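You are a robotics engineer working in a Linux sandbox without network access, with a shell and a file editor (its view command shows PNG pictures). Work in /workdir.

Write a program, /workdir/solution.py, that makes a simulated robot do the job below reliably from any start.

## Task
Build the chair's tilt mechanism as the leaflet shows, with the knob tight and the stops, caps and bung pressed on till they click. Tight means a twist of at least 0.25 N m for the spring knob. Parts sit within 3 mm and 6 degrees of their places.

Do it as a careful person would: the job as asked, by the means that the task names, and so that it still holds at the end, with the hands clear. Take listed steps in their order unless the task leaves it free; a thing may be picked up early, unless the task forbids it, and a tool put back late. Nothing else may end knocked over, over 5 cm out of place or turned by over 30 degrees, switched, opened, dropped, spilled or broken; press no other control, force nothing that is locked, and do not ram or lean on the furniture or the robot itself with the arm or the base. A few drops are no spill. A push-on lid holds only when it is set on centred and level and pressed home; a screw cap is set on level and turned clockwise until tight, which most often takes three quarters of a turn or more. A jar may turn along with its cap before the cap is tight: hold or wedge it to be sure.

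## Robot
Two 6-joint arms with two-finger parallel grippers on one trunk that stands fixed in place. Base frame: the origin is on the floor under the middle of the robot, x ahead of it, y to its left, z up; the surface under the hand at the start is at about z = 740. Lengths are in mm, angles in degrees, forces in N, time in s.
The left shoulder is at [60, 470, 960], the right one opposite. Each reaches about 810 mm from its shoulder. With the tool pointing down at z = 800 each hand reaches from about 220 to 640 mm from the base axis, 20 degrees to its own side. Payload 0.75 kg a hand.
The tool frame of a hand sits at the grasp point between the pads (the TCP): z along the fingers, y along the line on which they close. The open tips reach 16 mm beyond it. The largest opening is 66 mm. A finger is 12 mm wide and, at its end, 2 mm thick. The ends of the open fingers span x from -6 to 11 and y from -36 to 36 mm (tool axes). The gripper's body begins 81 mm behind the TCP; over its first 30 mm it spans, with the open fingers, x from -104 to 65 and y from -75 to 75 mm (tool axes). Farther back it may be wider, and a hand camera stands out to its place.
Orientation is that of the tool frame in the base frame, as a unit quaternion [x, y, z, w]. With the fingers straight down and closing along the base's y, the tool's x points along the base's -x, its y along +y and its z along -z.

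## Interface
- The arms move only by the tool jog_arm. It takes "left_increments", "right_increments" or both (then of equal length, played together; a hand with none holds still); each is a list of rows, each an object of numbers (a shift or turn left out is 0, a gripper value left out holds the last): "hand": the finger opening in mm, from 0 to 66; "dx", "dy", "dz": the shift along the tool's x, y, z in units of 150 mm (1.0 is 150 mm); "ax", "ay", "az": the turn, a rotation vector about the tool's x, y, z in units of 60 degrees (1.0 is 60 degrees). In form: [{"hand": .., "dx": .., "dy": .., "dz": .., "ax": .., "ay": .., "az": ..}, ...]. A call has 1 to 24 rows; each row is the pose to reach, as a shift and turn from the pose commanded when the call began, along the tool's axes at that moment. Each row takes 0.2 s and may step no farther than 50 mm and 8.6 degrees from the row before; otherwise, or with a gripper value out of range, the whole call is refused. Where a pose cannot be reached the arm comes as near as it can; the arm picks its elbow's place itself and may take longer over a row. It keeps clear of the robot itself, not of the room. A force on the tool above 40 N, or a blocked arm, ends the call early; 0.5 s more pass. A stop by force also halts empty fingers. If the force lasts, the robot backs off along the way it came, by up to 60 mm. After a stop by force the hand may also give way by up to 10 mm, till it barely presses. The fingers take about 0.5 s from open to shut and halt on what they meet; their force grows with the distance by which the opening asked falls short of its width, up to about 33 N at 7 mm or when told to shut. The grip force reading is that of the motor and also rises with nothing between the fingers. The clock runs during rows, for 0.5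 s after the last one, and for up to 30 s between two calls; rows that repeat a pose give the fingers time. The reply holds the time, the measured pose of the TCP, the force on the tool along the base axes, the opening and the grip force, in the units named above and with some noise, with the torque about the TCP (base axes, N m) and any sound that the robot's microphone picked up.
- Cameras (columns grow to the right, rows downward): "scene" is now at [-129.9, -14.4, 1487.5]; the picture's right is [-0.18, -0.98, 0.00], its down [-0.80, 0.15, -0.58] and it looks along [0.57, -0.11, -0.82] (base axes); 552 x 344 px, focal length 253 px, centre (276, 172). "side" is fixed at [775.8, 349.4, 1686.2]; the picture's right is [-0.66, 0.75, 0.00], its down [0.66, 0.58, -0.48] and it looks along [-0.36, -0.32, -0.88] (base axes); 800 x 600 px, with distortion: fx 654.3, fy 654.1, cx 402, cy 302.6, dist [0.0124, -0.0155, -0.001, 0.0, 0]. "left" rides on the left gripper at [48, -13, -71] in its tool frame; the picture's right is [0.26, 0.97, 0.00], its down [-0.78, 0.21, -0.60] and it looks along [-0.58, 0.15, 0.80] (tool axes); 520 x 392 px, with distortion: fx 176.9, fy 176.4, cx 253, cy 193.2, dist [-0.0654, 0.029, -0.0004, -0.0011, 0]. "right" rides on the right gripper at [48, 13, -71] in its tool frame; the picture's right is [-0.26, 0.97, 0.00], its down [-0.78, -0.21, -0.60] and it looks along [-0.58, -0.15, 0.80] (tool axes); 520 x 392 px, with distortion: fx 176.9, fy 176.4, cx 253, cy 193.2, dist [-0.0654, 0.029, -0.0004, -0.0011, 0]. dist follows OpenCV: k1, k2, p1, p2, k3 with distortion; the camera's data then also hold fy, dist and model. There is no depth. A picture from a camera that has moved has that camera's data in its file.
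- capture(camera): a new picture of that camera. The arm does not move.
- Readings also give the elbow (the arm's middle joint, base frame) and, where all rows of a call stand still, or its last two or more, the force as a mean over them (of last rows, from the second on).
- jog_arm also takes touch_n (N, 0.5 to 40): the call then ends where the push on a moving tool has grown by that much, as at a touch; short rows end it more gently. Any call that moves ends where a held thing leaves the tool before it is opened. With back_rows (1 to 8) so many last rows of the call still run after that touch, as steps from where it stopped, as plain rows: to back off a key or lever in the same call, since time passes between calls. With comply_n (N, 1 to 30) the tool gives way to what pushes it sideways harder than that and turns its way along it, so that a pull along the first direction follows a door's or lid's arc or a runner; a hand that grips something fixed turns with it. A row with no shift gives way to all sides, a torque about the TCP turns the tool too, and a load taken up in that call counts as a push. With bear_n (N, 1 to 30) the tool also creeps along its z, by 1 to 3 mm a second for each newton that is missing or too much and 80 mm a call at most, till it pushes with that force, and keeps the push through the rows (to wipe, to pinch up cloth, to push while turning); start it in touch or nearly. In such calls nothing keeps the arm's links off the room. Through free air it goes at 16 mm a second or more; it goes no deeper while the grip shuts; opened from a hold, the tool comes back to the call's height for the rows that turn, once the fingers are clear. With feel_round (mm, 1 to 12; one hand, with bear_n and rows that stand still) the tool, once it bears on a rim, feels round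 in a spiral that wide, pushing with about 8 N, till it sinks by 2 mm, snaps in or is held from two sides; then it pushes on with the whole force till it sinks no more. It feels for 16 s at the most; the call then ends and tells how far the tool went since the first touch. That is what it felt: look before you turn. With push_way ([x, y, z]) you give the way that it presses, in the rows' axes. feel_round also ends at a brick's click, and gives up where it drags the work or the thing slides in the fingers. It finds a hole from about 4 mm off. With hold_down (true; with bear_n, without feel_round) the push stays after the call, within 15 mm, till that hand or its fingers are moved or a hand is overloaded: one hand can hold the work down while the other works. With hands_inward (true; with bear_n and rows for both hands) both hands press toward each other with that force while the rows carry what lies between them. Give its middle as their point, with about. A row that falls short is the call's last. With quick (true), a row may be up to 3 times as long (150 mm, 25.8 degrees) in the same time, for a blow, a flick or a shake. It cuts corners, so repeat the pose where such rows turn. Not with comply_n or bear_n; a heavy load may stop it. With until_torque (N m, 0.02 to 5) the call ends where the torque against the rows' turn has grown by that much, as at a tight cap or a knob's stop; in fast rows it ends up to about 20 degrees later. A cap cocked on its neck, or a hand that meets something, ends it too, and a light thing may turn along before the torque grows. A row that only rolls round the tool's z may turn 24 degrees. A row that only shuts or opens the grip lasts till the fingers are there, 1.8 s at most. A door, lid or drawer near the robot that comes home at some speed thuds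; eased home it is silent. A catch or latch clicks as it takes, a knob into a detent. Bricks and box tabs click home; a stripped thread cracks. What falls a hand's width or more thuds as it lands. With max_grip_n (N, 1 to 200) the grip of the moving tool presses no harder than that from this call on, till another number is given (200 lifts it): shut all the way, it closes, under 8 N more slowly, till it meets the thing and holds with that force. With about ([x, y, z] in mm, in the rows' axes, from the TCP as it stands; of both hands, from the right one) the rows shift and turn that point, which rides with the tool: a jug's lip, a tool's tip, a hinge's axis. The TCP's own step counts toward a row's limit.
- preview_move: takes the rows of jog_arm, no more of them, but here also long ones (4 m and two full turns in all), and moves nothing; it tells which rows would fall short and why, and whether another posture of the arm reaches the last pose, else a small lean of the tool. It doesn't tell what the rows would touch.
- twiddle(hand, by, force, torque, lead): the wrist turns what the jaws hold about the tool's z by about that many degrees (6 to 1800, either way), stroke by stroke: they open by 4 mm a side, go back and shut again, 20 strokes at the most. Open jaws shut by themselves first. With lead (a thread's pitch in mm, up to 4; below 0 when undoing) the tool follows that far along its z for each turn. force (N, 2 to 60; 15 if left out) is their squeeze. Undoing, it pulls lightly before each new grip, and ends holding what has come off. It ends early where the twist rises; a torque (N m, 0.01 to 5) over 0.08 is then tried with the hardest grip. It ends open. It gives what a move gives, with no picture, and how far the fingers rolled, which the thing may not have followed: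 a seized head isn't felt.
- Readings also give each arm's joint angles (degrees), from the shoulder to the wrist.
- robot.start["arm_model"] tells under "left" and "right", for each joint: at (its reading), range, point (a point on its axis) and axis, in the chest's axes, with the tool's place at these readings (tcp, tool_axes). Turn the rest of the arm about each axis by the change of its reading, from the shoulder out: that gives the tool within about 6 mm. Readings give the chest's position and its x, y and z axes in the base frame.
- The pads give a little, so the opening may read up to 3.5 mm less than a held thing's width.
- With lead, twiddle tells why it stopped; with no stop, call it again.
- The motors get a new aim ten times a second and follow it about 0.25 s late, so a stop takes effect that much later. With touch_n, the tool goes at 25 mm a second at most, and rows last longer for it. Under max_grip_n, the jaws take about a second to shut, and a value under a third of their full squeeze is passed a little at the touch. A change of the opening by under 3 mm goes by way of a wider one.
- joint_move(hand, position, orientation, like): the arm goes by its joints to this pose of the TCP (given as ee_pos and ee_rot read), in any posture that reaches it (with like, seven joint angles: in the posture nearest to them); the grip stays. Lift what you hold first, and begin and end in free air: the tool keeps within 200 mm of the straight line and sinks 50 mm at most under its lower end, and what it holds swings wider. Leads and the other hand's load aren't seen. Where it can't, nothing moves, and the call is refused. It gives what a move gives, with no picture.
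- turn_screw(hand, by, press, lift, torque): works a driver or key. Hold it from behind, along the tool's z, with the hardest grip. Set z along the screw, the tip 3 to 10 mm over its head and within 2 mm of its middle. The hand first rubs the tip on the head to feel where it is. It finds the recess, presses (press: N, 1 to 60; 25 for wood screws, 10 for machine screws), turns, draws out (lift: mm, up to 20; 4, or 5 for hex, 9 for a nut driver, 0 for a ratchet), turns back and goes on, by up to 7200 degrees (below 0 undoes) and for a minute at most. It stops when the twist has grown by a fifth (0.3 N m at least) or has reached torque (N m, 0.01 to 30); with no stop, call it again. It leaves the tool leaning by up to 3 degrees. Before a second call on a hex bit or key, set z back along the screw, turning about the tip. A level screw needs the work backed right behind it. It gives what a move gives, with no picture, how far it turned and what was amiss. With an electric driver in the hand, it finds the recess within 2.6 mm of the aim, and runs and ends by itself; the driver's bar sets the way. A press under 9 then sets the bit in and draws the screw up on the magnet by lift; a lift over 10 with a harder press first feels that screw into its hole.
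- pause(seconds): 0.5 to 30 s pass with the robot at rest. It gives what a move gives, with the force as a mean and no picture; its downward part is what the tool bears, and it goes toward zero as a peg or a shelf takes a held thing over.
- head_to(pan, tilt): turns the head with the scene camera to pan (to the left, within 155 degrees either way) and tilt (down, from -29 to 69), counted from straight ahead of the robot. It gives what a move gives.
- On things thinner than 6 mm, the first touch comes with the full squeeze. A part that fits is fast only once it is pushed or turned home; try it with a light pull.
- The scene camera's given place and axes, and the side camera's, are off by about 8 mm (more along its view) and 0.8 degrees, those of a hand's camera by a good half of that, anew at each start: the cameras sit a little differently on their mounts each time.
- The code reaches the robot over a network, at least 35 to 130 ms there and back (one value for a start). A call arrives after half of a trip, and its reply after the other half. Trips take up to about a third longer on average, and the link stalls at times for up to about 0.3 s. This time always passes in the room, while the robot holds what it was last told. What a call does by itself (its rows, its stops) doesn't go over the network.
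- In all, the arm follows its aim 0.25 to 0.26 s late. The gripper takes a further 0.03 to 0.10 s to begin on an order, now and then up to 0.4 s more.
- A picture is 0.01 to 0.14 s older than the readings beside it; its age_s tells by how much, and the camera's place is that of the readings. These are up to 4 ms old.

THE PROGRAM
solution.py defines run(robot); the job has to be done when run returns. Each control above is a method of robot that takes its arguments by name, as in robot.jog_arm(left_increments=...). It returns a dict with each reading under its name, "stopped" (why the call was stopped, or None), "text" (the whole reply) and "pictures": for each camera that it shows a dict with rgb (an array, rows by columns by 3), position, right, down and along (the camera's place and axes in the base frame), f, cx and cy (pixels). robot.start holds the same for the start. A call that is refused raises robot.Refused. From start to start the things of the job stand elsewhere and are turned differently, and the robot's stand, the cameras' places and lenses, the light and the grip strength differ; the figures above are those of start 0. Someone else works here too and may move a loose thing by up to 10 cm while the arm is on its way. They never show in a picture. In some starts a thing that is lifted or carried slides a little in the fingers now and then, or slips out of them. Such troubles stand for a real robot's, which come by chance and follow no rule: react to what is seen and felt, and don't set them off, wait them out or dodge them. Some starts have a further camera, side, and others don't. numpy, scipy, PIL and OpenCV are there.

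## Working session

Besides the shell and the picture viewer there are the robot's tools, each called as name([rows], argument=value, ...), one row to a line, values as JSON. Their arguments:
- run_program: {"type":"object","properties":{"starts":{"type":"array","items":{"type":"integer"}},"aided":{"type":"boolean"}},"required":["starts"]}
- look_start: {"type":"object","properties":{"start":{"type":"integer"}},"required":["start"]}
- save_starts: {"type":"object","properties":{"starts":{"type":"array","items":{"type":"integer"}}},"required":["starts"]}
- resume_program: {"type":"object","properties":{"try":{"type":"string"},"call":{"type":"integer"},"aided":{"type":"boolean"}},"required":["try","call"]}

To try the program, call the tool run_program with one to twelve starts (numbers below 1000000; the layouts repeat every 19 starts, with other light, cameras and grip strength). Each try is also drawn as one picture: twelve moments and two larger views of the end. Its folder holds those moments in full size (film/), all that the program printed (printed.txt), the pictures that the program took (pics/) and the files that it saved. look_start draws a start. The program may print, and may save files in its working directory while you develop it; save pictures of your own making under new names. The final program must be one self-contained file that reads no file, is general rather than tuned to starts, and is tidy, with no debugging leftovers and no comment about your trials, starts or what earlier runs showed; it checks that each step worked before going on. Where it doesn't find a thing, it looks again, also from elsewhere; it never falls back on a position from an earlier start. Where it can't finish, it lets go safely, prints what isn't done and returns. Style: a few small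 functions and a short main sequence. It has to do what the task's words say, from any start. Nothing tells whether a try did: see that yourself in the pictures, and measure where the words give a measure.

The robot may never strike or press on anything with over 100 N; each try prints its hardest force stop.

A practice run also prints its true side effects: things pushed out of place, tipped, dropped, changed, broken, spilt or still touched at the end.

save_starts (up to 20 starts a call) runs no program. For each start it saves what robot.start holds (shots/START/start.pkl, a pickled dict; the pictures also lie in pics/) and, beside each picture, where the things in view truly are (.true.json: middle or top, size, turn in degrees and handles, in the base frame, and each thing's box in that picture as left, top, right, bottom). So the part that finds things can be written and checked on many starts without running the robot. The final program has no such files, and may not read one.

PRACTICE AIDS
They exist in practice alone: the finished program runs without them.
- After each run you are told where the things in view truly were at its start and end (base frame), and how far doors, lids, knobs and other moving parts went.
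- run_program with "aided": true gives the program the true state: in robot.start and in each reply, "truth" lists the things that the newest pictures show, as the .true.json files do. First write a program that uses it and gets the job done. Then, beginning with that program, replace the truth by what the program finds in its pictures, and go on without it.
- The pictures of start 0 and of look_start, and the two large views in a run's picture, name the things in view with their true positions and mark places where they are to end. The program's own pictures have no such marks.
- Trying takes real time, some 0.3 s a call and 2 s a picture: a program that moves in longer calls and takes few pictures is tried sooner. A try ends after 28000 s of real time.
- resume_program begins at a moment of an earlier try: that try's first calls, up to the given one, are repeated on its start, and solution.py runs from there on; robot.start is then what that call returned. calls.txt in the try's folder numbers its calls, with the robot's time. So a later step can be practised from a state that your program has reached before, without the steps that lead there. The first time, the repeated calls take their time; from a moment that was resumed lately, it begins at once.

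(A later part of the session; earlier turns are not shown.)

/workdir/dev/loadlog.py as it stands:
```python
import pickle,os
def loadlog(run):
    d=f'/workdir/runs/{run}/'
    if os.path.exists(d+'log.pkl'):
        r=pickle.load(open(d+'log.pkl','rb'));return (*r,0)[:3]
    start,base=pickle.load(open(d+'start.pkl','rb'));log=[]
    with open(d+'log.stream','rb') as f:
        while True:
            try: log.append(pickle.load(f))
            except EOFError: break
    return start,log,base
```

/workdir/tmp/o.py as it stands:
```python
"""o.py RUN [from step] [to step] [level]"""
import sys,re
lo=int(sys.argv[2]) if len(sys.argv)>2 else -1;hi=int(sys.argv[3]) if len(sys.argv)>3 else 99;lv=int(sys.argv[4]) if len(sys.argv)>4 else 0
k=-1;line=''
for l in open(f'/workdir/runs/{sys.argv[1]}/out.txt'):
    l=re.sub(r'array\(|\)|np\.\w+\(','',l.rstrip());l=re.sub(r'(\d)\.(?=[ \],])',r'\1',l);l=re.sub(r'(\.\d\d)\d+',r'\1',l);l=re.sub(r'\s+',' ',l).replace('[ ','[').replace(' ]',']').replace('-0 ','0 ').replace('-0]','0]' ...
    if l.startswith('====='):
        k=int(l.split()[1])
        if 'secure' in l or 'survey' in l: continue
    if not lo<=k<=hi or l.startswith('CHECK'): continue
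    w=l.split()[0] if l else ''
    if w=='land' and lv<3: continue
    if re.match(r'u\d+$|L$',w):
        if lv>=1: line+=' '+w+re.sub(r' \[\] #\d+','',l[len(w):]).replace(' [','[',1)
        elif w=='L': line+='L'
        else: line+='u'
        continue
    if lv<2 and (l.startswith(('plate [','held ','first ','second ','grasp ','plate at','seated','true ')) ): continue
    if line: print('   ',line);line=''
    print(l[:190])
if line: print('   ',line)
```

```bash
cd /workdir; cat show.py; python show.py 044_start60 761-830; cat src/find.py
```

```text
import sys;sys.path.insert(0,'/workdir/src');sys.path.append('/workdir/dev')
from dbg import *
from sheet import sheet
from loadlog import loadlog
run=sys.argv[1];st,log,*base=loadlog(run);log=[('',)]*(base[0] if base else 0)+log;notes=pickle.load(open(f'/workdir/runs/{run}/notes.pkl','rb'))
N={}
for n in notes: N[n[0]]=n
idx=[i for i,l in enumerate(log) if l[0]=='capture']
if len(sys.argv)<3 or '-' in sys.argv[2]:
    a,b=map(int,sys.argv[2].split('-')) if len(sys.argv)>2 else (0,9999)
    print(' '.join('%d%s'%(i+1,log[i][1]['camera'][0]+('*' if i in N else '')) for i in idx if a<=i+1<=b));sys.exit()
sel=[int(a)-1 for a in sys.argv[2].split(',')];z=float(sys.argv[3]) if len(sys.argv)>3 else 2
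crop=[int(int(a)*z) for a in (sys.argv[4] if len(sys.argv)>4 else '0,260,60,460').split(',')]
ims=[]
for i in sel:
    v=View(list(log[i][2]['pictures'].values())[0]);im=cv2.resize((255*(v.rgb/255)**.7).astype(np.uint8),None,fx=z,fy=z,interpolation=cv2.INTER_CUBIC)
    if i in N:
        _,h,mount,gap,B=N[i];B=[(MODELS[n] if isinstance(n,str) else n,T) for n,T in B];F=[(FINGERS[s],inv(mount)@pose(Y*s*gap/2)) for s in(-1,1)]
        for k,b in enumerate(B):
            P=outline(v,b,F+B[:k]+B[k+1:],2)[0]
            for p in v.pixels(apply(b[1],P)): cv2.circle(im,tuple(np.round(((p+.5)*z-.5)*16).astype(int)),11,[(0,255,0),(255,0,255),(0,255,255)][min(k,2)],-1,cv2.LINE_AA,4)
    ims.append(im[crop[0]:crop[1],crop[2]:crop[3]])
sheet(ims,max(1,min(len(ims),1700//ims[0].shape[1])),labels=[s+1 for s in sel])
761r* 765r 767r* 769r* 773r* 789r 791r* 793r 795r* 798r* 800r* 813r* 819r* 829r*
from survey import *

TRAYS = {1: (334, 228), -1: (316, 210)}
LEAFLET = [Block([(x, y, z) for x, z in ((20, 0), (220, 0), (165, 260)) for y in (-275, 215)], "veil")]
HOMES = {"rocker": 760, "lever": CRADLE, "pin": CRADLE, "bush": CRADLE, "pin cap": CRADLE, "lever cap": CRADLE,
         "seat": 760, "washer": 762}


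def mosaic(views, image_of, z):
    """The views' images, laid together on the level z."""
    total, weights = 0, 1e-3
    for view in views:
        image, weight = overhead(view, image_of(view), z)
        total, weights = total + image * weight, weights + weight
    return total / weights


def match(image, shape, rim):
    """How much higher the image is within the shape than just round it, wherever the shape is put."""
    shape = np.pad(shape, rim + 1)
    far = cv2.distanceTransform(1 - shape, cv2.DIST_L2, 5)
    ring = (far > 1) & (far <= rim + 1)
    return cv2.filter2D(image, -1, (shape / shape.sum() - ring / ring.sum()).astype(np.float32))


def footprint(solids, T):
    polygons = [apply(T @ s.place, s.corners)[:, 1::-1] / CELL for s in solids]
    n = int(np.abs(np.vstack(polygons)).max()) + 1
    shape = np.zeros((2 * n + 1,) * 2, np.uint8)
    for points in polygons:
        cv2.fillConvexPoly(shape, cv2.convexHull(np.round((points + n) * 8).astype(np.int32)), 1, shift=3)
    return shape


class Tray:
    def __init__(self, views, side):
        self.side, self.half = side, np.divide(TRAYS[side], 2)
        self.solids = [box(self.half[0] * np.array((-1, 1)), self.half[1] * np.array((-1, 1)), (0, TRAY - TABLE), "wood")]
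        wood, best = mosaic(views, lambda view: look_of(view, "wood").clip(0, 0.2), TRAY), (-np.inf,)
        for yaw in range(-25, 26):
            score = match(wood, footprint(self.solids, flat(0, 0, yaw)), 6) * (FLOOR[..., 1] * side > 0)
            best = max(best, (score.max(), *FLOOR.reshape(-1, 2)[score.argmax()], yaw))
        self.place = flat(*best[1:], TABLE)

    def outside(self, points):
        """How far the points lie beyond the tray's rim."""
        return (np.abs((points[..., :2] - self.place[:2, 3]) @ self.place[:2, :2]) - self.half).max(-1)


class Table:
    """The table's near edge, the two trays, and the room that the leaflet takes behind them."""

    def __init__(self, views):
        self.trays = [Tray(views, side) for side in (1, -1)]
        behind = max(tray.place[0, 3] + tray.half[0] for tray in self.trays), np.mean([tray.place[1, 3] for tray in self.trays])
        self.bodies = [(tray.solids, tray.place) for tray in self.trays] + [(LEAFLET, flat(*behind, 0, TABLE))]
        bare = np.all([tray.outside(FLOOR) > 0 for tray in self.trays], axis=0) & (np.abs(FLOOR[..., 1]) < 450)
        self.edge = FLOOR[0, 0, 0]
        light = mosaic(views, lambda view: self.excess(view, "white", []), TABLE)
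        rows = np.array([np.median(row[cells]) for row, cells in zip(light, bare)])[:bare.sum(1).clip(345).argmin() + 4]
        self.edge = FLOOR[np.argmax(np.cumsum(-0.15 - rows.clip(-0.3, 0))), 0, 0]

    def excess(self, view, paint, known):
        """How much more each pixel looks like the paint than is usual on the surface behind it."""
        if ("ground", self.edge) not in view.maps:
            top = [box((self.edge, 900), (-660, 660), (TABLE - 1, TABLE), "table")]
            ground = paints_in(view, view.seen(self.bodies + known + [(top, np.eye(4))]))
            grounds = ("table", "wood", "dark")
            view.maps["ground", self.edge] = ([enlarge(view, ground != p) < 0.5 for p in grounds],
                                              enlarge(view, np.isin(ground, grounds)) > 0.5)
        look, (surfaces, shown) = look_of(view, paint), view.maps["ground", self.edge]
        usual = np.full_like(look, -9)
        for pixels in surfaces:
            some = look[::4, ::4][pixels[::4, ::4]]
            np.maximum(usual, np.median(some) if len(some) else 0, out=usual, where=pixels)
        return (look - usual) * shown

    def suits(self, tray, points):
        """Where a part may rest on this tray, or on the table if there is none."""
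        if tray:
            return tray.outside(points) < 8
        return np.all([t.outside(points) > -8 for t in self.trays], axis=0) & (points[..., 0] > self.edge)


def resting(name, tilt, yaw):
    """The part's pose on the level zero with its middle over the origin; when it lies, it points along the yaw."""
    R = turn(Z, yaw) @ turn(Y, -tilt)
    return pose((*(R @ -middle(name))[:2], -(corners(name) @ R[2]).min()), R)


def homes(name, trays):
    """The ways in which the part may lie on its stand, each with its tray."""
    turns = [tray.place[:3, :3] @ (frame(tray.side * Y, Z) if HOMES[name] == CRADLE else np.eye(3)) for tray in trays]
    return [(pose((*(R @ -middle(name))[:2], HOMES[name]), R), tray) for R, tray in zip(turns, trays)]


def rests(name, trays):
    """The ways in which the part may lie about, each with the tray that it needs, if any."""
    step = 8 if np.ptp(corners(name), axis=0).max() > 100 else 30
    return [(pose((TRAY if tray else TABLE) * Z) @ resting(name, tilt, yaw), tray) for tilt in KINDS[name].tilts
            for yaw in range(0, 180 if tilt == 90 else 360 if tilt % 180 or step < 30 else 1, step) for tray in (None, *trays)]


def all_rests(name, trays):
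    return rests(name, trays) + (homes(name, trays) if name in HOMES else [])


def likely_spots(name, views, ways, table, taken, count):
    """The spots at which the pictures look most like the part."""
    best, maps = np.zeros(FLOOR.shape[:2]), {}
    for way in ways:
        z, score = 6 * round(apply(way[0], middle(name))[2] / 6), 0
        for paint in {s.paint for s in MODELS[name]} - {None}:
            if (paint, z) not in maps:
                maps[paint, z] = mosaic(views, lambda view: table.excess(view, paint, taken).clip(0), z)
            score = score + match(maps[paint, z], footprint([s for s in MODELS[name] if s.paint == paint], way[0]), 3)
        best = np.maximum(best, score * table.suits(way[1], FLOOR))
    spots = []
    while len(spots) < count and best.max() > 0.03:
        spot = FLOOR.reshape(-1, 2)[best.argmax()]
        best[np.linalg.norm(FLOOR - spot, axis=2) < 22] = 0
        if all(clearance(np.c_[np.tile(spot, (7, 1)), np.linspace(748, 784, 7)], body) > 2 for body in taken):
            spots.append(spot)
    return spots


def best_views(views, point, count):
    """The views that have the point nearest and in the clear."""
    weights = [how_well_seen(view, point[None, None])[1].item() for view in views]
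    return [views[k] for k in np.argsort(weights)[::-1][:count] if weights[k] > 0.15 * max(weights)]


def likeness(name, place, views, bodies, moves=np.eye(4)[None], width=1.5):
    """How much the pictures look like the part at this place, after each of these moves in the room."""
    return np.mean([scan(v, (MODELS[name], inv(v.place) @ place), v.seen(bodies), inv(v.place) @ moves @ place, width, 2.5)
                    for v in views], axis=0)


def shifts(reach, step=1.5):
    return np.array([pose((x, y, 0)) for x, y in grid(*[np.arange(-reach, reach + 0.1, step)] * 2)])


def adjust(name, guess, views, bodies, spread, about=None, reaches=(6, 4, 3, 2)):
    """The part's pose from a guess whose spread is given along the axes of the pose 'about'."""
    about = pose(apply(guess, middle(name))) if about is None else about

    def where(x):
        return about @ to_pose(x) @ inv(about) @ guess

    scenes = [(v, MODELS[name], lambda x, v=v: inv(v.place) @ where(x), lambda x, o=v.seen(bodies): o) for v in views]
    x, _, counts = fit(scenes, spread, reaches, None, 1.5)
    adjust.last = x, np.sum(counts, axis=0) #dbg
    return where(x)


def identify(name, spot, views, ways, table, bodies, reach):
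    """How much the pictures look like the part near the spot, and how it lies there."""
    ways = [pose((*spot, 0)) @ way[0] for way in ways if table.suits(way[1], spot)]
    views = best_views(views, apply(ways[0], middle(name)), 3) if ways else []
    if not views:
        return 0, None
    moves = shifts(reach, max(1.5, reach / 18))
    scores = [likeness(name, T, views, bodies, moves, 2 + reach // 30) for T in ways]
    found = [moves[scores[k].argmax()] @ ways[k] for k in np.argsort(np.max(scores, axis=1))[::-1][:3]]
    sway = 12 if min(abs(tray.outside(spot)) for tray in table.trays) < KINDS[name].width / 2 + 5 else 2
    found = [adjust(name, T, views, bodies, (4, 4, 3, sway, sway, 8), reaches=(5, 4, 3, 2, 2)) for T in found]
    return max(((likeness(name, T, views, bodies)[0] + 0.03 * (T[2, 2] > 0.95), T) for T in found), key=lambda f: f[0])


def detect(name, views, ways, table, taken, count):
    """The likeliest poses of the part in the pictures, best first."""
    spots = likely_spots(name, views, ways, table, taken, count)
    found = [identify(name, spot, views, ways, table, table.bodies + taken, 7.5) for spot in spots]
    say('detect', name, *['%.2f(%d %d)' % (s, *T[:2, 3]) for s, T in found if s])
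    return [T for score, T in sorted(found, key=lambda f: -f[0]) if score > 0.3]


def bore_seen(name, place, views):
    """Above zero if the pictures show the part's blind hole at the end where it should be and not at the other."""
    size, total = corners(name).max(0), 0
    disc = np.array([(x, y, 0) for x, y in grid(*[np.linspace(-0.7, 0.7, 15) * size[0]] * 2) if np.hypot(x, y) < 0.7 * size[0]])
    for view in views:
        T = inv(view.place) @ place
        for sign, points in ((1, disc), (-1, disc + size[2] * Z)):
            dark = sample(look_of(view, "dark"), view.pixels(apply(T, points))[None])[0]
            inner = np.linalg.norm(disc, axis=1) < 0.45 * size[0]
            facing = sign * unit(apply(T, points.mean(0))) @ T[:3, 2]
            total += sign * max(facing - 0.15, 0) * (dark[inner].max() - np.percentile(dark, 30) - 0.25)
    return total
```

```bash
cd /workdir; cat src/geo.py src/edge.py
```

```text
import cv2
from functools import lru_cache
import numpy as np
from scipy.spatial import ConvexHull
from scipy.spatial.transform import Rotation

X, Y, Z = np.eye(3)


def unit(v):
    v = np.asarray(v, float)
    return v / np.maximum(np.linalg.norm(v, axis=-1, keepdims=True), 1e-12)


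def pose(p=(0, 0, 0), R=None):
    T = np.eye(4)
    T[:3, 3] = p
    if R is not None:
        T[:3, :3] = R
    return T


def turn(axis, degrees):
    return Rotation.from_rotvec(unit(axis) * np.radians(degrees)).as_matrix()


def inv(T):
    return pose(-T[:3, :3].T @ T[:3, 3], T[:3, :3].T)


def apply(T, points):
    return np.asarray(points, float) @ T[:3, :3].T + T[:3, 3]


def to_pose(v):
    """Pose from a shift in mm and a rotation vector in degrees."""
    return pose(v[:3], Rotation.from_rotvec(v[3:6], degrees=True).as_matrix())


def to_vector(T):
    return np.r_[T[:3, 3], Rotation.from_matrix(T[:3, :3]).as_rotvec(degrees=True)]


def flat(x, y, yaw, z=0):
    return pose((x, y, z), turn(Z, yaw))


def heading_of(v):
    return np.degrees(np.arctan2(v[1], v[0]))


def wrapped(degrees):
    return (degrees + 180) % 360 - 180


def frame(z, x=None):
    """Axes with the given z, and x as near as possible to the given one."""
    z = unit(z)
    if x is None:
        x = X if abs(z[0]) < 0.8 else Y
    y = unit(np.cross(z, x))
    return np.column_stack([np.cross(y, z), y, z])


def dots(a, b, step):
    """Points and tangents along a straight edge."""
    n = max(2, int(round(np.linalg.norm(b - a) / step)))
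    return np.c_[a + np.outer((np.arange(n) + 0.5) / n, b - a), np.tile(unit(b - a), (n, 1))]


def ball(points):
    """Centre and radius of a ball round the points."""
    return np.r_[points.mean(0), np.linalg.norm(points - points.mean(0), axis=1).max() + 0.1]


class Block:
    """A convex body with flat faces. Without paint it is a hole."""

    def __init__(self, corners, paint):
        self.place, self.paint, self.corners = np.eye(4), paint, np.array(corners, float)
        self.ball = ball(self.corners)
        self.planes = np.unique(ConvexHull(self.corners).equations.round(7) + 0.0, axis=0)
        on = np.abs(self.corners @ self.planes[:, :3].T + self.planes[:, 3]) < 1e-4
        self.sides = [(self.corners[i], self.corners[j])
                      for i in range(len(on)) for j in range(i) if (on[i] & on[j]).sum() > 1]

    def span(self, eye, rays):
        """Where each ray enters and leaves, and the numbers of the faces there."""
        slope = self.planes[:, :3] @ rays.T
        t = -(self.planes[:, :3] @ eye + self.planes[:, 3])[:, None] / np.where(slope == 0, 1e-9, slope)
        near, far = np.where(slope < 0, t, -np.inf), np.where(slope >= 0, t, np.inf)
        return near.max(0), far.min(0), near.argmax(0), far.argmin(0)

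    def edges(self, eye, step):
        return np.vstack([dots(a, b, step) for a, b in self.sides])

    def distance(self, points):
        return (self.planes[:, :3] @ points.T + self.planes[:, 3:]).max(0)


class Rod:
    """A cylinder or a blunt cone along an axis. Without paint it is a hole."""

    def __init__(self, radius, start, end, paint, at=(0, 0, 0), axis=Z):
        self.place = pose(np.add(at, axis * start), frame(axis * np.sign(end - start)))
        self.paint, self.radii, self.length = paint, np.broadcast_to(radius, 2), abs(end - start)
        self.taper = (self.radii[1] - self.radii[0]) / self.length
        self.corners = np.array([(r * np.cos(a), r * np.sin(a), z) for r, z in zip(self.radii, (0, self.length))
                                 for a in np.arange(8) * np.pi / 4])
        self.ball = ball(apply(self.place, self.corners))

    def span(self, eye, rays):
        dz = np.where(rays[:, 2] == 0, 1e-9, rays[:, 2])
        ends = -eye[2] / dz, (self.length - eye[2]) / dz
        first, last = np.minimum(*ends), np.maximum(*ends)
        r, dr = self.radii[0] + self.taper * eye[2], self.taper * dz
        A, B = rays[:, 0] ** 2 + rays[:, 1] ** 2 - dr * dr + 1e-12, rays[:, :2] @ eye[:2] - r * dr
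        root = np.sqrt(np.maximum(B * B - A * (eye[:2] @ eye[:2] - r * r), 0))
        a, b = (-B - root) / A, (-B + root) / A
        a, b = np.where((A < 0) & (dr < 0), -np.inf, a), np.where((A < 0) & (dr > 0), np.inf, b)
        return np.maximum(a, first), np.minimum(b, last), 1 * (a > first), 1 * (b < last)

    def edges(self, eye, step):
        out = []
        for r, z in zip(self.radii, (0, self.length)):
            a = np.linspace(0, 2 * np.pi, max(12, int(round(6.3 * r / step))), endpoint=False)
            out.append(np.c_[r * np.cos(a), r * np.sin(a), 0 * a + z, -np.sin(a), np.cos(a), 0 * a])
        wide = np.arccos(np.clip((self.radii[0] + self.taper * eye[2]) / max(np.hypot(*eye[:2]), 1e-6), -1, 1))
        for a in np.arctan2(eye[1], eye[0]) + np.array([-wide, wide]):
            side = np.array([np.cos(a), np.sin(a), 0])
            out.append(dots(side * self.radii[0], side * self.radii[1] + Z * self.length, step))
        return np.vstack(out)

    def distance(self, points):
        z = points[:, 2]
        return np.maximum(np.hypot(points[:, 0], points[:, 1]) - self.radii.max(), np.maximum(-z, z - self.length))


def clearance(points, body, limit=25):
    """The least distance, up to a limit, of the points from a body, which is a list of solids with its pose."""
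    solids, T = body
    points = apply(inv(T), points)
    near = [(s, ((points - s.ball[:3]) ** 2).sum(1) < (s.ball[3] + limit) ** 2) for s in solids if s.paint is not None]
    return min([limit] + [s.distance(apply(inv(s.place), points[some])).min() for s, some in near if some.any()])


def box(xs, ys, zs, paint):
    return Block([(x, y, z) for x in xs for y in ys for z in zs], paint)


def cast(bodies, rays):
    """Distance, paint and face that each ray from the origin meets first.

    A body is a list of solids with its pose; its holes go through that body alone.
    """
    depth, paint, face = np.full(len(rays), np.inf), np.full(len(rays), "", "U8"), np.full(len(rays), -1)
    ahead, count = unit(rays.sum(0)), 0
    spread = np.arccos(min(1, (rays @ ahead).min(initial=1)))
    for solids, T in bodies:
        balls = np.array([s.ball for s in solids])
        centres = apply(T, balls[:, :3])
        far = np.linalg.norm(centres, axis=1)
        off = np.arccos(np.clip(centres @ ahead / far, -1, 1)) - np.arcsin(np.minimum(balls[:, 3] / far, 1))
        solids = [s for s, near in zip(solids, (off < spread) | (far < balls[:, 3])) if near]
        spans = []
        for s in solids:
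            back = inv(T @ s.place)
            spans.append(s.span(back[:3, 3], rays @ back[:3, :3].T))
        holes = [span for s, span in zip(solids, spans) if s.paint is None]
        for s, (near, far, side, _) in zip(solids, spans):
            count += 1000
            if s.paint is None:
                continue
            for k, (a, b, _, wall) in enumerate(holes):
                inside = (a <= near + 1e-6) & (near < b)
                near, side = np.where(inside, b, near), np.where(inside, 20 * (k + 1) + wall, side)
            hit = (near < far - 1e-5) & (far > 0) & (near < depth)
            depth[hit], paint[hit], face[hit] = near[hit], s.paint, count + side[hit]
    return depth, paint, face


class View:
    """One picture with its lens; points are in the camera's frame."""

    def __init__(self, picture):
        self.f = np.array([picture["f"], picture.get("fy", picture["f"])])
        self.centre = np.array([picture["cx"], picture["cy"]])
        self.dist = np.array(picture.get("dist", np.zeros(5)), float)
        axes = np.column_stack([picture[k] for k in ("right", "down", "along")])
        self.place = pose(picture["position"], Rotation.from_matrix(axes).as_matrix())
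        self.rgb, self.white, self.maps, self.veils = picture["rgb"].astype(np.uint8), np.ones(3), {}, []

    def bend(self, x, y):
        k1, k2, p1, p2, k3 = self.dist.tolist()
        r = np.minimum(x * x + y * y, 6.0)
        g = 1 + r * (k1 + r * (k2 + r * k3))
        g += 2 * (p2 * x + p1 * y)
        return x * g + p2 * r, y * g + p1 * r

    def pixels(self, points):
        depth = np.maximum(points[..., 2], 1e-3)
        bent = self.bend(points[..., 0] / depth, points[..., 1] / depth)
        return np.stack([b * float(f) + float(c) for b, f, c in zip(bent, self.f, self.centre)], -1)

    def rays(self, pixels):
        goal = np.ascontiguousarray(((pixels - self.centre) / self.f).T)
        q = goal.copy()
        for _ in range(12):
            q += 0.85 * (goal - self.bend(*q))
        return unit(np.stack([*q, np.ones(q.shape[1:])]).T)

    def seen(self, bodies):
        """The room's bodies as they lie in the camera's frame, with what hides them."""
        back = inv(self.place)
        return self.veils + [(solids, back @ T) for solids, T in bodies]

    def inside(self, pixels, margin=3):
        h, w = self.rgb.shape[:2]
        return np.all((pixels > margin) & (pixels < (w - 1 - margin, h - 1 - margin)), axis=-1)


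from geo import *

HUES = {"yellow": (0.16, -1.0), "red": (1.1, -0.08), "blue": (-0.35, 0.5), "orange": (0.83, -0.66),
        "green": (-0.65, -0.34), "brass": (0.2, -0.75), "wood": (0.17, -0.27), "white": (0.015, -0.02), "steel": (-0.012, 0.04)}


def colour_cast(views):
    """The colour that grey things have in a camera's pictures."""
    colours = np.vstack([view.rgb[::4, ::4].reshape(-1, 3) for view in views]) + 4.0
    grey = colours[(np.ptp(np.log(colours), axis=1) < 0.3) & (colours.mean(1) > 70)]
    return np.median(grey / grey[:, 1:2], axis=0) if len(grey) > 200 else np.ones(3)


@lru_cache(maxsize=32)
def look_of(view, paint):
    """A map that is high where the picture has this paint."""
    smooth = cv2.split(cv2.GaussianBlur(view.rgb.astype(np.float32), (0, 0), 0.6))
    r, g, b = (np.log(colour / float(white) + 8) for colour, white in zip(smooth, view.white))
    if paint in ("dark", "finger"):
        return -np.maximum(g, r)
    if paint in ("steel", "white", "wood"):
        unlike = cv2.magnitude(r - g - HUES[paint][0], b - g - HUES[paint][1])
        return np.maximum(0.3 - unlike, -0.1) if paint == "wood" else 0.5 * b - 1.5 * unlike
    c, s = unit(HUES[paint]).tolist()
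    return np.clip((r - g) * c + (b - g) * s - np.abs((r - g) * s - (b - g) * c), 0, 1.5)


def sample(image, pixels):
    p = np.ascontiguousarray(pixels, np.float32)
    return cv2.remap(image, p, None, cv2.INTER_LINEAR, borderMode=cv2.BORDER_REPLICATE).astype(np.float32, copy=False)


def outline(view, body, others=(), step=2.5):
    """The body's visible edges between unlike paints, and the creases of bare steel: points, outward normals, paints."""
    solids, T = body
    rows, creases = [], all(s.paint in ("steel", None) for s in solids)
    for s in solids:
        e = s.edges(inv(T @ s.place)[:3, 3], step)
        rows.append(np.c_[apply(s.place, e[:, :3]), e[:, 3:] @ s.place[:3, :3].T])
    rows = np.vstack(rows)
    P = apply(T, rows[:, :3])
    uv = view.pixels(P)
    keep = (P[:, 2] > 15) & view.inside(uv, 4)
    rows, P, uv = rows[keep], P[keep], uv[keep]
    along = unit(view.pixels(P + 0.05 * rows[:, 3:] @ T[:3, :3].T) - uv)
    normal = np.c_[along[:, 1], -along[:, 0]]
    offsets = np.array([-2.0, -0.15, 0.15, 2.0])[:, None, None]
    depth, paint, face = (a.reshape(4, -1) for a in
                          cast([body, *others], view.rays(uv + offsets * normal).reshape(-1, 3)))
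    far = np.linalg.norm(P, axis=1)
    keep = (depth[1:3].max(0) > far - 1.0) & (np.abs(depth[1:3].min(0) - far) < 4)
    keep &= (paint[1] != paint[2]) | (creases & (face[1] != face[2]))
    keep &= (paint[0] == paint[1]) & (paint[2] == paint[3]) & ~np.any(paint == "veil", axis=0)
    flip = depth[0] > depth[3]
    normal[flip], paint[:, flip] = -normal[flip], paint[::-1, flip]
    return rows[keep, :3], normal[keep], paint[1, keep], paint[2, keep]


def contrast(view, pixels, behind, ahead):
    """For rows of pixels across edges: how much more each looks like the paint behind than the one ahead."""
    out = np.zeros(pixels.shape[:2], np.float32)
    for paints, sign in ((behind, 1), (ahead, -1)):
        for paint in set(paints) - {""}:
            out[paints == paint] += sign * sample(look_of(view, paint), pixels[paints == paint])
    return out


def grey_on_grey(behind, ahead):
    """The edges at which either side may be the lighter one."""
    return (behind == ahead) | (np.isin(behind, ("steel", "white")) & np.isin(ahead, ("steel", "white", "")))


def find_edges(view, uv, normal, behind, ahead, reach):
    """How far along its normal each edge lies in the picture, and how clear it is."""
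    s = np.arange(-reach - 2, reach + 2.1, 0.5)
    pixels = uv[:, None] + s[:, None] * normal[:, None]
    level = contrast(view, pixels, behind, ahead)
    fall = level[:, 2:-6] - level[:, 6:-2]
    faint = grey_on_grey(behind, ahead)
    if faint.any():
        level = sample(look_of(view, "dark"), pixels[faint])
        fall[faint] = np.maximum(fall[faint], np.abs(level[:, 2:-6] - level[:, 6:-2]) * (fall[faint] > -0.3))
    best = (np.sqrt(np.maximum(fall, 0)) * np.exp(-0.5 * (s[4:-4] / (1.2 * reach)) ** 2)).argmax(1)
    rows = np.arange(len(uv))
    shift = s[4:-4][best]
    for _ in range(2):
        colours = sample(view.rgb, uv[:, None] + (shift[:, None] + np.arange(-4, 5) * 0.4)[..., None] * normal[:, None])
        jump = colours[:, 0] - colours[:, -1]
        share = np.einsum("nsc,nc->ns", colours - colours[:, -1:], jump) / ((jump ** 2).sum(1)[:, None] + 1e-6)
        shift = shift + np.clip((np.clip(share, -0.2, 1.2).sum(1) - 4.5) * 0.4, -0.6, 0.6)
    clear = np.clip((fall[rows, best] - 0.06) / 0.2, 0, 1) * np.clip(np.linalg.norm(jump, axis=1) / 25, 0, 1)
    return shift, clear


def fit(scenes, spread, reaches=(8, 5, 3, 2), start=None, step=2.5):
    """Moves models onto their edges in pictures.

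    A scene is (view, solids, pose in the camera as a function of the unknowns, other bodies
    as such a function). The unknowns are expected at zero within their spread, and each
    outline may look a little too wide or narrow. Returns the unknowns, their covariance, and
    for each scene the count of edge points that fit and of all.
    """
    n = len(spread)
    spread = np.r_[spread, np.full(len(scenes), 0.4)]
    x = np.r_[np.zeros(n) if start is None else start, np.zeros(len(scenes))]
    for reach in reaches:
        found = []
        for view, solids, where, others in scenes:
            P, normal, behind, ahead = outline(view, (solids, where(x[:n])), others(x[:n]), step)
            uv = view.pixels(apply(where(x[:n]), P))
            shift, clear = find_edges(view, uv, normal, behind, ahead, reach) if len(P) else (uv[:, 0], uv[:, 0])
            found.append((view, where, P, normal, uv + shift[:, None] * normal, clear))

        def misses(x):
            return np.concatenate([((view.pixels(apply(where(x[:n]), P)) - goal) * normal).sum(1) + wider
                                   for (view, where, P, normal, goal, _), wider in zip(found, x[n:])])

        clear = np.concatenate([f[-1] for f in found])
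        r = misses(x)
        J = np.column_stack([(misses(x + d) - r) / 0.01 for d in 0.01 * np.eye(len(x))])
        for scale in np.geomspace(reach, max(0.45, reach / 6), 6):
            w = clear / (1 + (r / scale) ** 2) ** 2 / max(1.0, scale) ** 2
            information = J.T @ (w[:, None] * J) + np.diag(spread ** -2)
            x = x - np.linalg.solve(information, J.T @ (w * r) + x / spread ** 2)
            r = misses(x)
    good = np.split((np.abs(r) < 1) & (clear > 0.2), np.cumsum([len(f[2]) for f in found])[:-1])
    return x[:n], np.linalg.inv(information)[:n, :n], [(int(g.sum()), len(g)) for g in good]


def scan(view, body, others, moves, width=2.0, step=3.0):
    """How well the body's outline suits the picture after each of these moves (poses in the camera)."""
    P, normal, behind, ahead = outline(view, body, others, step)
    if len(P) < 8:
        return np.zeros(len(moves))
    moved = np.c_[P, np.ones(len(P))].astype(np.float32) @ moves[:, :3].transpose(1, 2, 0).astype(np.float32)
    uv, normal = view.pixels(moved.transpose(1, 2, 0)), normal.astype(np.float32)
    fall = sum(s * contrast(view, uv - s * width * normal[:, None], behind, ahead) for s in (1, -1))
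    faint = grey_on_grey(behind, ahead)
    if faint.any():
        across, along = (np.abs(sum(s * sample(look_of(view, "dark"), uv[faint] + s * width * way[faint, None]) for s in (1, -1)))
                         for way in (normal, normal[:, ::-1] * (1, -1)))
        fall[faint] = np.where(fall[faint] > -0.3, np.maximum(fall[faint], 2.4 * (across - along)), fall[faint])
    return np.tanh(fall / 0.6).mean(0)


def grid(*axes):
    return np.stack(np.meshgrid(*axes, indexing="ij"), -1).reshape(-1, len(axes))
```

```bash
cd /workdir; python show.py 044_start60 761,767,769,773,795,798,800,819 2 0,260,100,420
```

```text
(no output)
```

View /workdir/tmp/a.png

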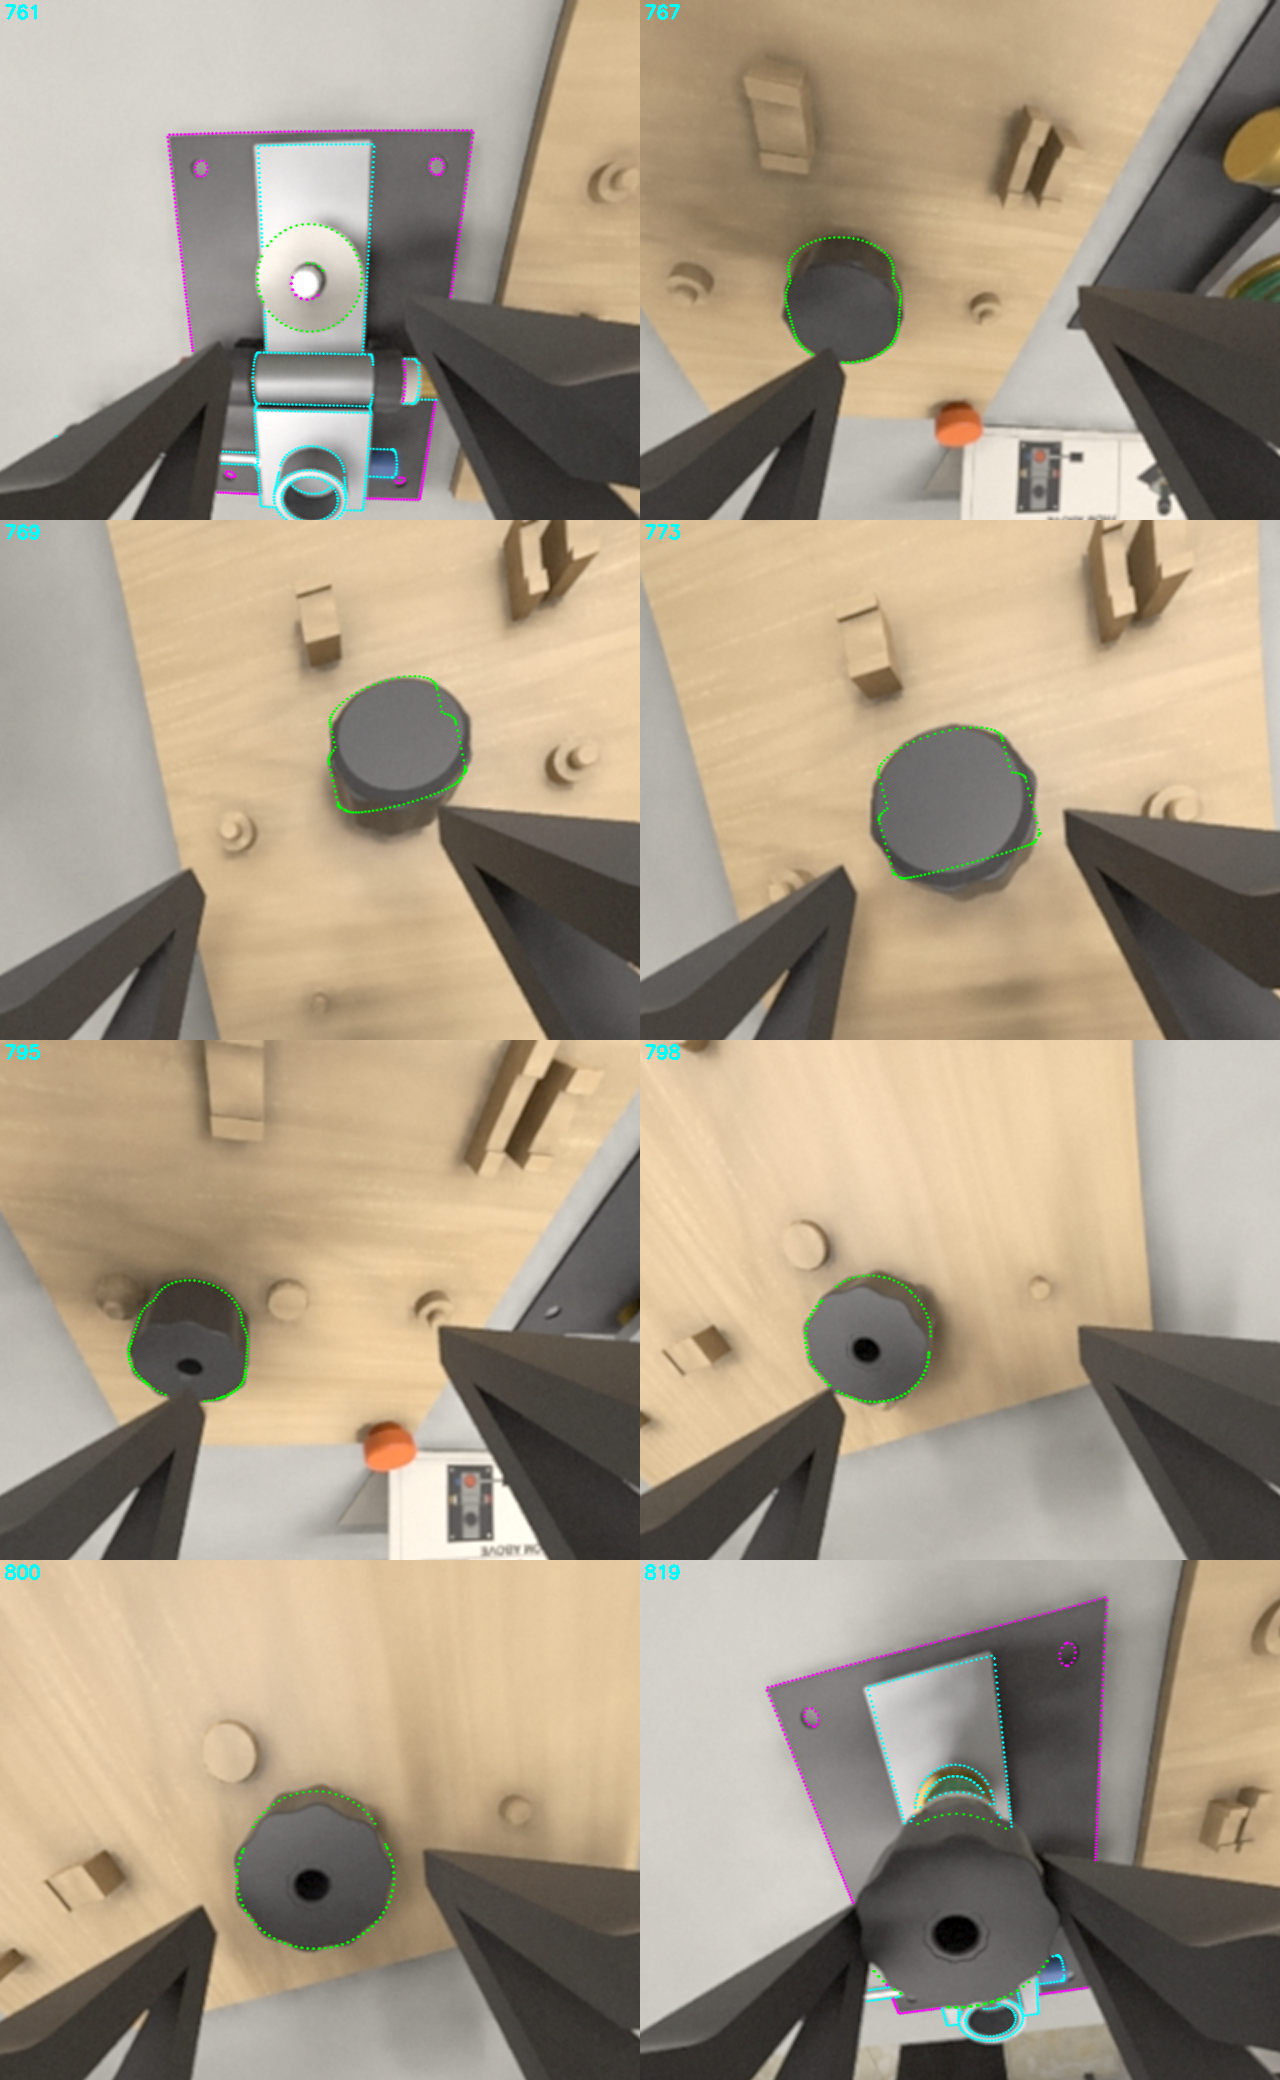

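```bash
cd /workdir; python tmp/o.py 044_start61 0 3 0; python tmp/o.py 044_start61 13 14 2 | head -70
```

```text
===== 0 fit_part #59
drag right [38.2, -10.0, 13.0, -90.0, 0.0] [-82 111.1 0] 8.4
spin right -186 270 165.09
drag right [-38.2, -10.0, 13.0, -90.0, 0.0] [-1.3 62 0] 8.4
spin right -186 270 167.01
inspect stop left (0, -20, 75 [466.4 26 748.2] 0.83 ([465.5, 26.2, 740.2, 0 , -0.1, 0], 0.25
plans stop [('right', 9.4, ('left', 6.7]
take stop left 6.7 [465.5 26.2 746.2] [-6 1.6 18.3 175 -23 23]
inhand [1 -0.4 1.4] 1 1
    L
inhand [0.6 0.9 1.2] 1 1
    LuuuuuuLuuuuuuLuuuuuuLuuuuuuLuuuuuuLuuuuuuLuuuuuuLuuuuuuLuuuuuuLuuuuuLuuuuuuLuuuuuuuuuuLuuuuuuLuuuuuuLuuuuuuLuuuuuu
TROUBLE the stop does not go in #297
===== 0 fit_part #297
recover stop 17.0 [-90.7 14.3 834.7]
inspect stop left (0, -20, 75 [283.3 110.7 754.9] 0.82 ([283 , 113.7, 741.2, 0.2, -0.4, 0], 0.26
plans stop [('right', 7.3, ('left', 5.7]
take stop left 5.7 [283 113.7 747.2] [-3.2 -0.9 19.5 178.5 23.5 0]
inhand [-0.7 -0.2 1.7] 1 1
    L
inhand [-0.6 -0.2 2] 1 1
    Luuu
inhand [-0.6 0 2.5] 0 1
seen [1.1 0.3 2.5] [] #341
    Luuu
sounds ['snap']
TRUE stop [-0.4 -0.6 0] yaw 35.0 tilt 0 plate [298.0, -65.0] -85.0
===== 1 fit_part #357
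inspect stop left (0, -20, 75 [438.3 116.6 748.8] 0.83 ([436.8, 117.2, 740.1, 0.5, -0.1, 0], 0.26
plans stop [('right', 16.0, ('left', 6.9]
take stop left 6.9 [436.8 117.1 746.1] [1.4 5.1 18.8 104.6 -136.3 9.2]
inhand [-0.5 0 -1.4] 1 1
    L
inhand [0.3 0.1 -0.2] 0 0
    Luuuuuuuu
inhand [-0.1 0.7 -1.7] 0 0
seen [-0.3 -0.6 1.3] [] #395
    Lu
sounds ['snap']
TRUE stop [-0.2 0.1 0] yaw -27.0 tilt 0 plate [298.0, -65.0] -85.0
===== 2 fit_part #407
inspect stop left (0, -5, 75 [482.2 425.2 745.5] 0.78 ([486 , 425.6, 749.3, 21.7, -88.5, 21.5], 0.05
laying 0 left [345 80 740] 10.5
plans stop [('right', 8.4, ('left', 9.2]
take stop left 18.9 [480.7 422.9 749.3] [9.7 0 15 147.4 0 -103.2]
inspect stop left (0, -20, 75 [346 80.6 751.2] 0.84 ([346.6, 79.4, 740.4, 0.2, -0.5, 0], 0.26
plans stop [('right', 8.0, ('left', 8.8]
take stop right 8.0 [346.5 79.4 746.4] [-6.1 -3.5 17.7 -166.5 -44.6 -29.4]
inhand [1.3 0.3 -0.3] 0 1
    L
inhand [0.7 -0.1 -1.3] 1 0
    Luuuuuu
inhand [0.4 0.7 -0.9] 0 0
seen [-0.3 0 -0.9] [] #475
    Luuu
sounds ['snap']
TRUE stop [-0.2 -0.7 0] yaw 0.0 tilt 0 plate [298.0, -65.0] -85.0
===== 3 fit_part #491
plans rocker [None, ('left', 1.6]
take rocker left 1.6 [518.9 267.8 786.3] [-5.9 -107 45.9 175.7 0 39]
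inhand [1.1 -0.4 1.9] 1 2
    L
inhand [0.1 -0.7 1.9] 1 1
    Luuuuuuuuuuuuuuuuuuu
inhand [0 -0.9 1.7] 0 1
seen [0.6 -0.2 0.3] [] #536
TRUE rocker [0.7 1 0] yaw 0.0 tilt 0 plate [298.0, -65.0] -85.0
===== 13 fit_part #998
inspect knob right (0, -20, 75 [519.9 -469.4 765.6] 0.84 ([520.1, -468.6, 749.2, -0.3, -3.5, 0], 0
true [-4 -3.5 -2.4] tilt 0 4
plans knob [('right', 0.4, None]
take knob right 0.4 [519 -468.5 765.6] [0 0 31 6.5 179.9 0]
first [-0.8 0.9 1.1] [0.7 -0.6 1.1 -0.1 0.1 -0.1] [108 149] [0.7]
second [0.9 -1.1 -1.4 0.1 0.4 0] [225 321] [0.7]
true [-3.9 -3.8 -2.7] tilt 0 3
grasp [1.5 0 1 0 0.2 0.3] 47.4
plate [-0.7 -0.8 -0.1 -0.4 -0.2 0] 212 229
held [-0.8 -0.3 -0.8 0 -0.1 0] [48 87] [0.5]
inhand [0.9 1 -1.5] 4 2
     L[-0.3 -0.3 20.7]
plate [-0.2 -0.1 -0.1 -0.4 -0.3 0.1] 206 225
held [-0.8 0.1 -0.8 0 -0.1 0] [42 91] [0.4]
inhand [0.7 1.1 -1.3] 4 0
     L[-0.9 -0.1 17.4] u0[-0.5 -0.1 15.5] u0[-0.8 0.1 14.2] u2[0.2 0.8 9.8] u0[0.2 0.9 9.4] u2[-0.4 1.2 8.6]
rolled [-1 1.1 7] [] #1032
pulled [-1 1.3 7.2] [] #1033
plate [0.4 0.3 0.2 -0.4 -0.2 -0.2] 218 227
stroke 299 True 47.0 84.4 0.15
plate [-0.2 -0.4 0 -0.4 -0.3 0] 213 226
stroke 299 True 46.6 83.4 0.11
plate [-0.3 0.3 -0.1 -0.4 -0.3 0.1] 222 224
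stroke 299 True 46.6 82.4 0.11
plate [-0.1 0.1 -0.2 -0.4 -0.3 0] 221 224
stroke 299 True 46.6 81.3 0.1
plate [0.2 0 0 -0.4 -0.2 0] 215 223
stroke 299 True 46.6 80.3 0.12
plate [0.5 -0.2 0 -0.4 -0.2 0.1] 214 223
stroke 299 True 46.6 79.2 0.13
plate [-0.7 0.1 0 -0.4 -0.3 0] 214 222
TROUBLE the right arm was stopped: stopped in row 5 (right hand: the held thing left the tool; the commanded pose is now the measured one #1098
plate [6.9 5.3 0 0 0 -2.4] 13 184
plate [-25.7 -34.5 0 -0.1 -0.1 15.3] 65 240
plate [-22.3 -112.7 0.5 0.1 0.1 2.4] 32 195
TROUBLE the plate is not to be seen #1101
plate [6.9 6.9 0.1 0 0 -2.2] 11 173
plate [-25.5 -34.2 0.1 -0.1 0 15.4] 62 240
plate [-24.1 -111.6 0.5 0.1 0 0.6] 29 197
TROUBLE the plate is not to be seen #1104
plate [7.5 6 0.1 0 0 -2.3] 12 178
plate [-25.4 -34.3 0 -0.2 0 15.4] 65 239
plate [-24.1 -112.3 0.4 0.1 0 0.4] 30 196
TROUBLE the plate is not to be seen #1107
```

```bash
cd /workdir; python tmp/o.py 044_start71 13 14 2 | head -70; python tmp/o.py 044_start74 13 14 2 | head -70
```

```text
===== 13 fit_part #880
inspect knob right (0, -20, 75 [563.9 -443.7 766.1] 0.87 ([563.4, -443.2, 749.3, 1.3, -2.5, 0], 0
true [-8.3 -1.6 -2.2] tilt 0 3
plans knob [('right', 0.4, None]
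take knob right 0.4 [562.7 -443.6 765.8] [0 0 31 41.9 -175 0]
first [-0.1 0.4 0.4] [1.4 0.4 0.4 -0.1 0.2 0] [126 163] [0.7]
second [0.6 -0.3 -0.9 -0.1 0.4 0.1] [245 333] [0.7]
true [-7.9 -1.5 -2.7] tilt 0 2
grasp [-0.5 0 -1.1 -0.2 0 0.2] 46.8
plate [1.6 -1.6 0.5 -0.6 -0.3 0] 208 226
held [-0.1 0.1 -0.3 0 0 0] [52 88] [0.5]
inhand [-0.7 0.5 -1] 4 2
     L[-0.9 -0.4 20.2]
plate [-0.1 -0.4 0.1 -0.6 -0.2 0] 206 225
held [-0.3 0.1 -0.2 0 0 0] [32 92] [0.4]
inhand [-0.5 0 -1.5] 2 1
     L[-0.1 0.3 17.9] u0[-0.1 -0.1 16.1] u0[-0.3 -0.2 15.6] u2[0.9 1.8 11] u0[0.3 0.3 9.4] u0[0 0.6 8.1]
rolled [-0.6 1.4 7] [] #914
pulled [-0.5 1.8 7.3] [] #915
plate [0.5 0.1 0.2 -0.5 -0.2 -0.5] 228 233
stroke 299 True 47.2 84.6 0.14
plate [0.6 -0.3 0.4 -0.6 -0.3 -0.1] 224 229
stroke 299 True 46.8 83.5 0.1
plate [0 -0.2 0.3 -0.6 -0.3 -0.1] 217 227
stroke 299 True 47.2 82.5 0.17
plate [-0.3 0.4 0.4 -0.5 -0.2 -0.1] 224 228
stroke 299 True 47.2 81.5 0.16
plate [-0.2 -0.2 0.4 -0.6 -0.3 0.2] 223 227
stroke 299 True 47.2 80.4 0.17
plate [1.2 -0.6 0.5 -0.7 -0.3 -0.4] 218 226
stroke 299 True 47.2 79.4 0.17
plate [0.4 -0.3 0.5 -0.7 -0.3 -0.4] 215 223
TROUBLE the right arm was stopped: stopped in row 9 (right hand: the held thing left the tool; the commanded pose is now the measured one #989
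plate [8.8 -11.9 0.1 0 0.1 2.9] 24 238
plate [-21.9 21.7 -0.4 -0.3 0 10] 75 163
plate [-25.2 -51 -0.2 -0.1 0 -15.7] 26 173
stroke 299 True 0.0 78.5 0.1
TROUBLE the knob has come off #1000
plate [-2.7 -8.6 0.3 0.1 0 -1] 22 225
plate [-12.4 19.8 -0.4 -0.1 0 4.1] 64 190
plate [4.3 50.3 1.5 -0.2 0.3 21.6] 30 162
TROUBLE the plate is not to be seen #1003
plate [-4.4 -7.8 0.3 0 0 -3.1] 24 223
plate [-11.9 12.4 -0.4 -0.1 0 4.4] 64 218
plate [4.2 50.7 1.7 -0.1 0.4 22.4] 28 159
TROUBLE the plate is not to be seen #1006
===== 13 fit_part #1079
inspect knob right (0, -20, 75 [652 -355.6 757.9] 0.72 ([654.5, -354.6, 737 , -0.6, -1 , 0], 0
true [-2.7 -7.4 -2.5] tilt 0 1
plans knob [None, None]
laying 0 right [540 -370 752] 0.5
plans knob [('right', 0.3, None]
take knob right 0.8 [654.3 -354.4 753.5] [-3.4 0.9 30.1 168.8 -22.2 45.2]
first [0.2 0.2 1] [0.2 0.2 1 0.1 -0.2 0.1] [127 158] [0.7]
second [-1 -0.7 1.7 0.3 -0.1 0.1] [289 352] [0.7]
true [-3.6 -7.9 0.1] tilt 0 1
grasp [0.5 0.5 0.7 -0.1 -0.2 -0.1] 47.2
inspect knob right (0, -20, 75 [540.5 -370 775.5] 0.8 ([538.3, -369.9, 754.7, -3.8, -1.3, 0.1], 0
true [-4.1 -5.8 -1.9] tilt 12 4
plans knob [('right', 0.3, None]
take knob right 0.3 [537.9 -368.8 771.1] [0 0 31 146.5 -104.6 0]
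first [-0.3 0.6 -0.1] [1.2 2.1 -0.1 -0.2 -0.6 0.5] [117 159] [0.8]
second [0.4 -0.4 -0.4 -0.4 -0.4 0.2] [239 331] [0.8]
true [-4 -5.6 -2.3] tilt 12 5
grasp [-0.3 0.5 -1 -0.1 -0.1 0] 48.4
plate [-1.1 -1.5 1 -0.6 -0.1 0] 218 230
held [0.3 -0.2 0.3 0 0.1 0] [24 65] [0.3]
SLID? [-6.9 0.1 7.9 0 -19.7 0] [0.5]
inhand [0.6 1 -0.2] 6 2
     L[0.1 -0.9 22.9]
plate [0.3 0 0.6 -0.7 -0.1 0.1] 219 234
held [-1.1 -0.2 -1 0 -0.2 0] [24 73] [0.4]
inhand [0.5 0.1 0.7] 6 1
     L[-0.6 -0.5 18.1] u0[-1.2 0 14.3] u0[-0.2 0.2 13.1] u2[-0.4 -0.1 10.2] u0[-0.3 -0.1 10.1] u2[-0.4 -0.3 10.1] u4[-0.3 -0.2 10]
rolled [-0.7 -0.6 8] [] #1139
pulled [-0.9 -0.4 8.3] [] #1140
plate [0.3 0.6 0.7 -0.6 -0.1 -0.2] 233 242
stroke 299 True 46.8 85.7 0.12
plate [0.5 -0.8 0.9 -0.7 0 -0.6] 220 231
stroke 300 True 46.4 84.7 0.1
plate [0 0.3 0.6 -0.6 -0.1 0] 221 227
stroke 299 True 46.4 83.6 0.08
plate [0.9 -0.9 1 -0.8 -0.2 0.1] 222 229
stroke 299 True 46.4 82.6 0.12
plate [-0.3 0.8 0.9 -0.7 -0.2 0] 215 226
stroke 299 True 46.4 81.5 0.1
plate [0.1 0 0.7 -0.6 -0.1 0.1] 219 227
stroke 299 True 46.4 80.5 0.08
plate [0.6 -0.2 0.7 -0.6 -0.3 -0.3] 216 224
stroke 147 False 46.8 80.0 -0.85
plate [0.3 -0.5 0.6 -0.7 -0.2 -0.3] 217 225
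stroke 4 False 46.8 80.0 -1.08
plate [0.2 0.1 0.5 -0.6 -0.1 0.2] 249 262
seated [0.9 0.3 0 0 0 0] [4 15] [0.5]
TRUE knob [0 0.2 -1.5] yaw -17.0 tilt 0 plate [357.0, -62.0] -85.0
===== 14 fit_part #1224
inspect bung right (0, -5, 75 [382.7 -465.9 757.2] 0.62 ([383.6, -453.7, 752.6, 50 , -50.5, 78.9], 0
true [-4.5 -3 1.9] tilt 63 65
laying 0 right [450 -340 752] 0.3
plans bung [('right', 4.3, None]
take bung right 4.5 [383.5 -465 757.9] [7 0 29.7 0 -160 0]
TROUBLE the right arm was stopped: stopped in row 12 (right hand: the arm was blocked (forearm on something outside; the commanded pose is now the measured one #1232
===== 14 fit_part #1232
inspect bung right (0, -5, 75 [383.5 -465 757.9] 0.6 ([383.7, -453.9, 751.4, 51.2, -51.5, 78.7], 0
true [-4.4 -3.3 0.5] tilt 63 66
laying 0 right [450 -340 752] 0.3
plans bung [('right', 4.3, None]
take bung right 4.6 [383.6 -465.3 756.5] [7 0 29.7 0 -160 0]
TROUBLE the right arm was stopped: stopped in row 9 (right hand: the arm was blocked; the commanded pose is now the measured one #1239
===== 14 fit_part #1239
inspect bung right (0, -5, 75 [383.6 -465.3 756.5] 0.61 ([383.7, -453.9, 751.3, 51.8, -51.7, 78.9], 0
true [-4.2 -3.3 0.2] tilt 63 67
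laying 0 right [450 -340 752] 0.3
plans bung [('right', 4.3, None]
take bung right 4.6 [383.8 -465.3 756.2] [7 0 29.7 0 -160 0]
TROUBLE the right arm was stopped: stopped in row 9 (right hand: the arm was blocked (forearm on something outside; the commanded pose is now the measured one #1246
```

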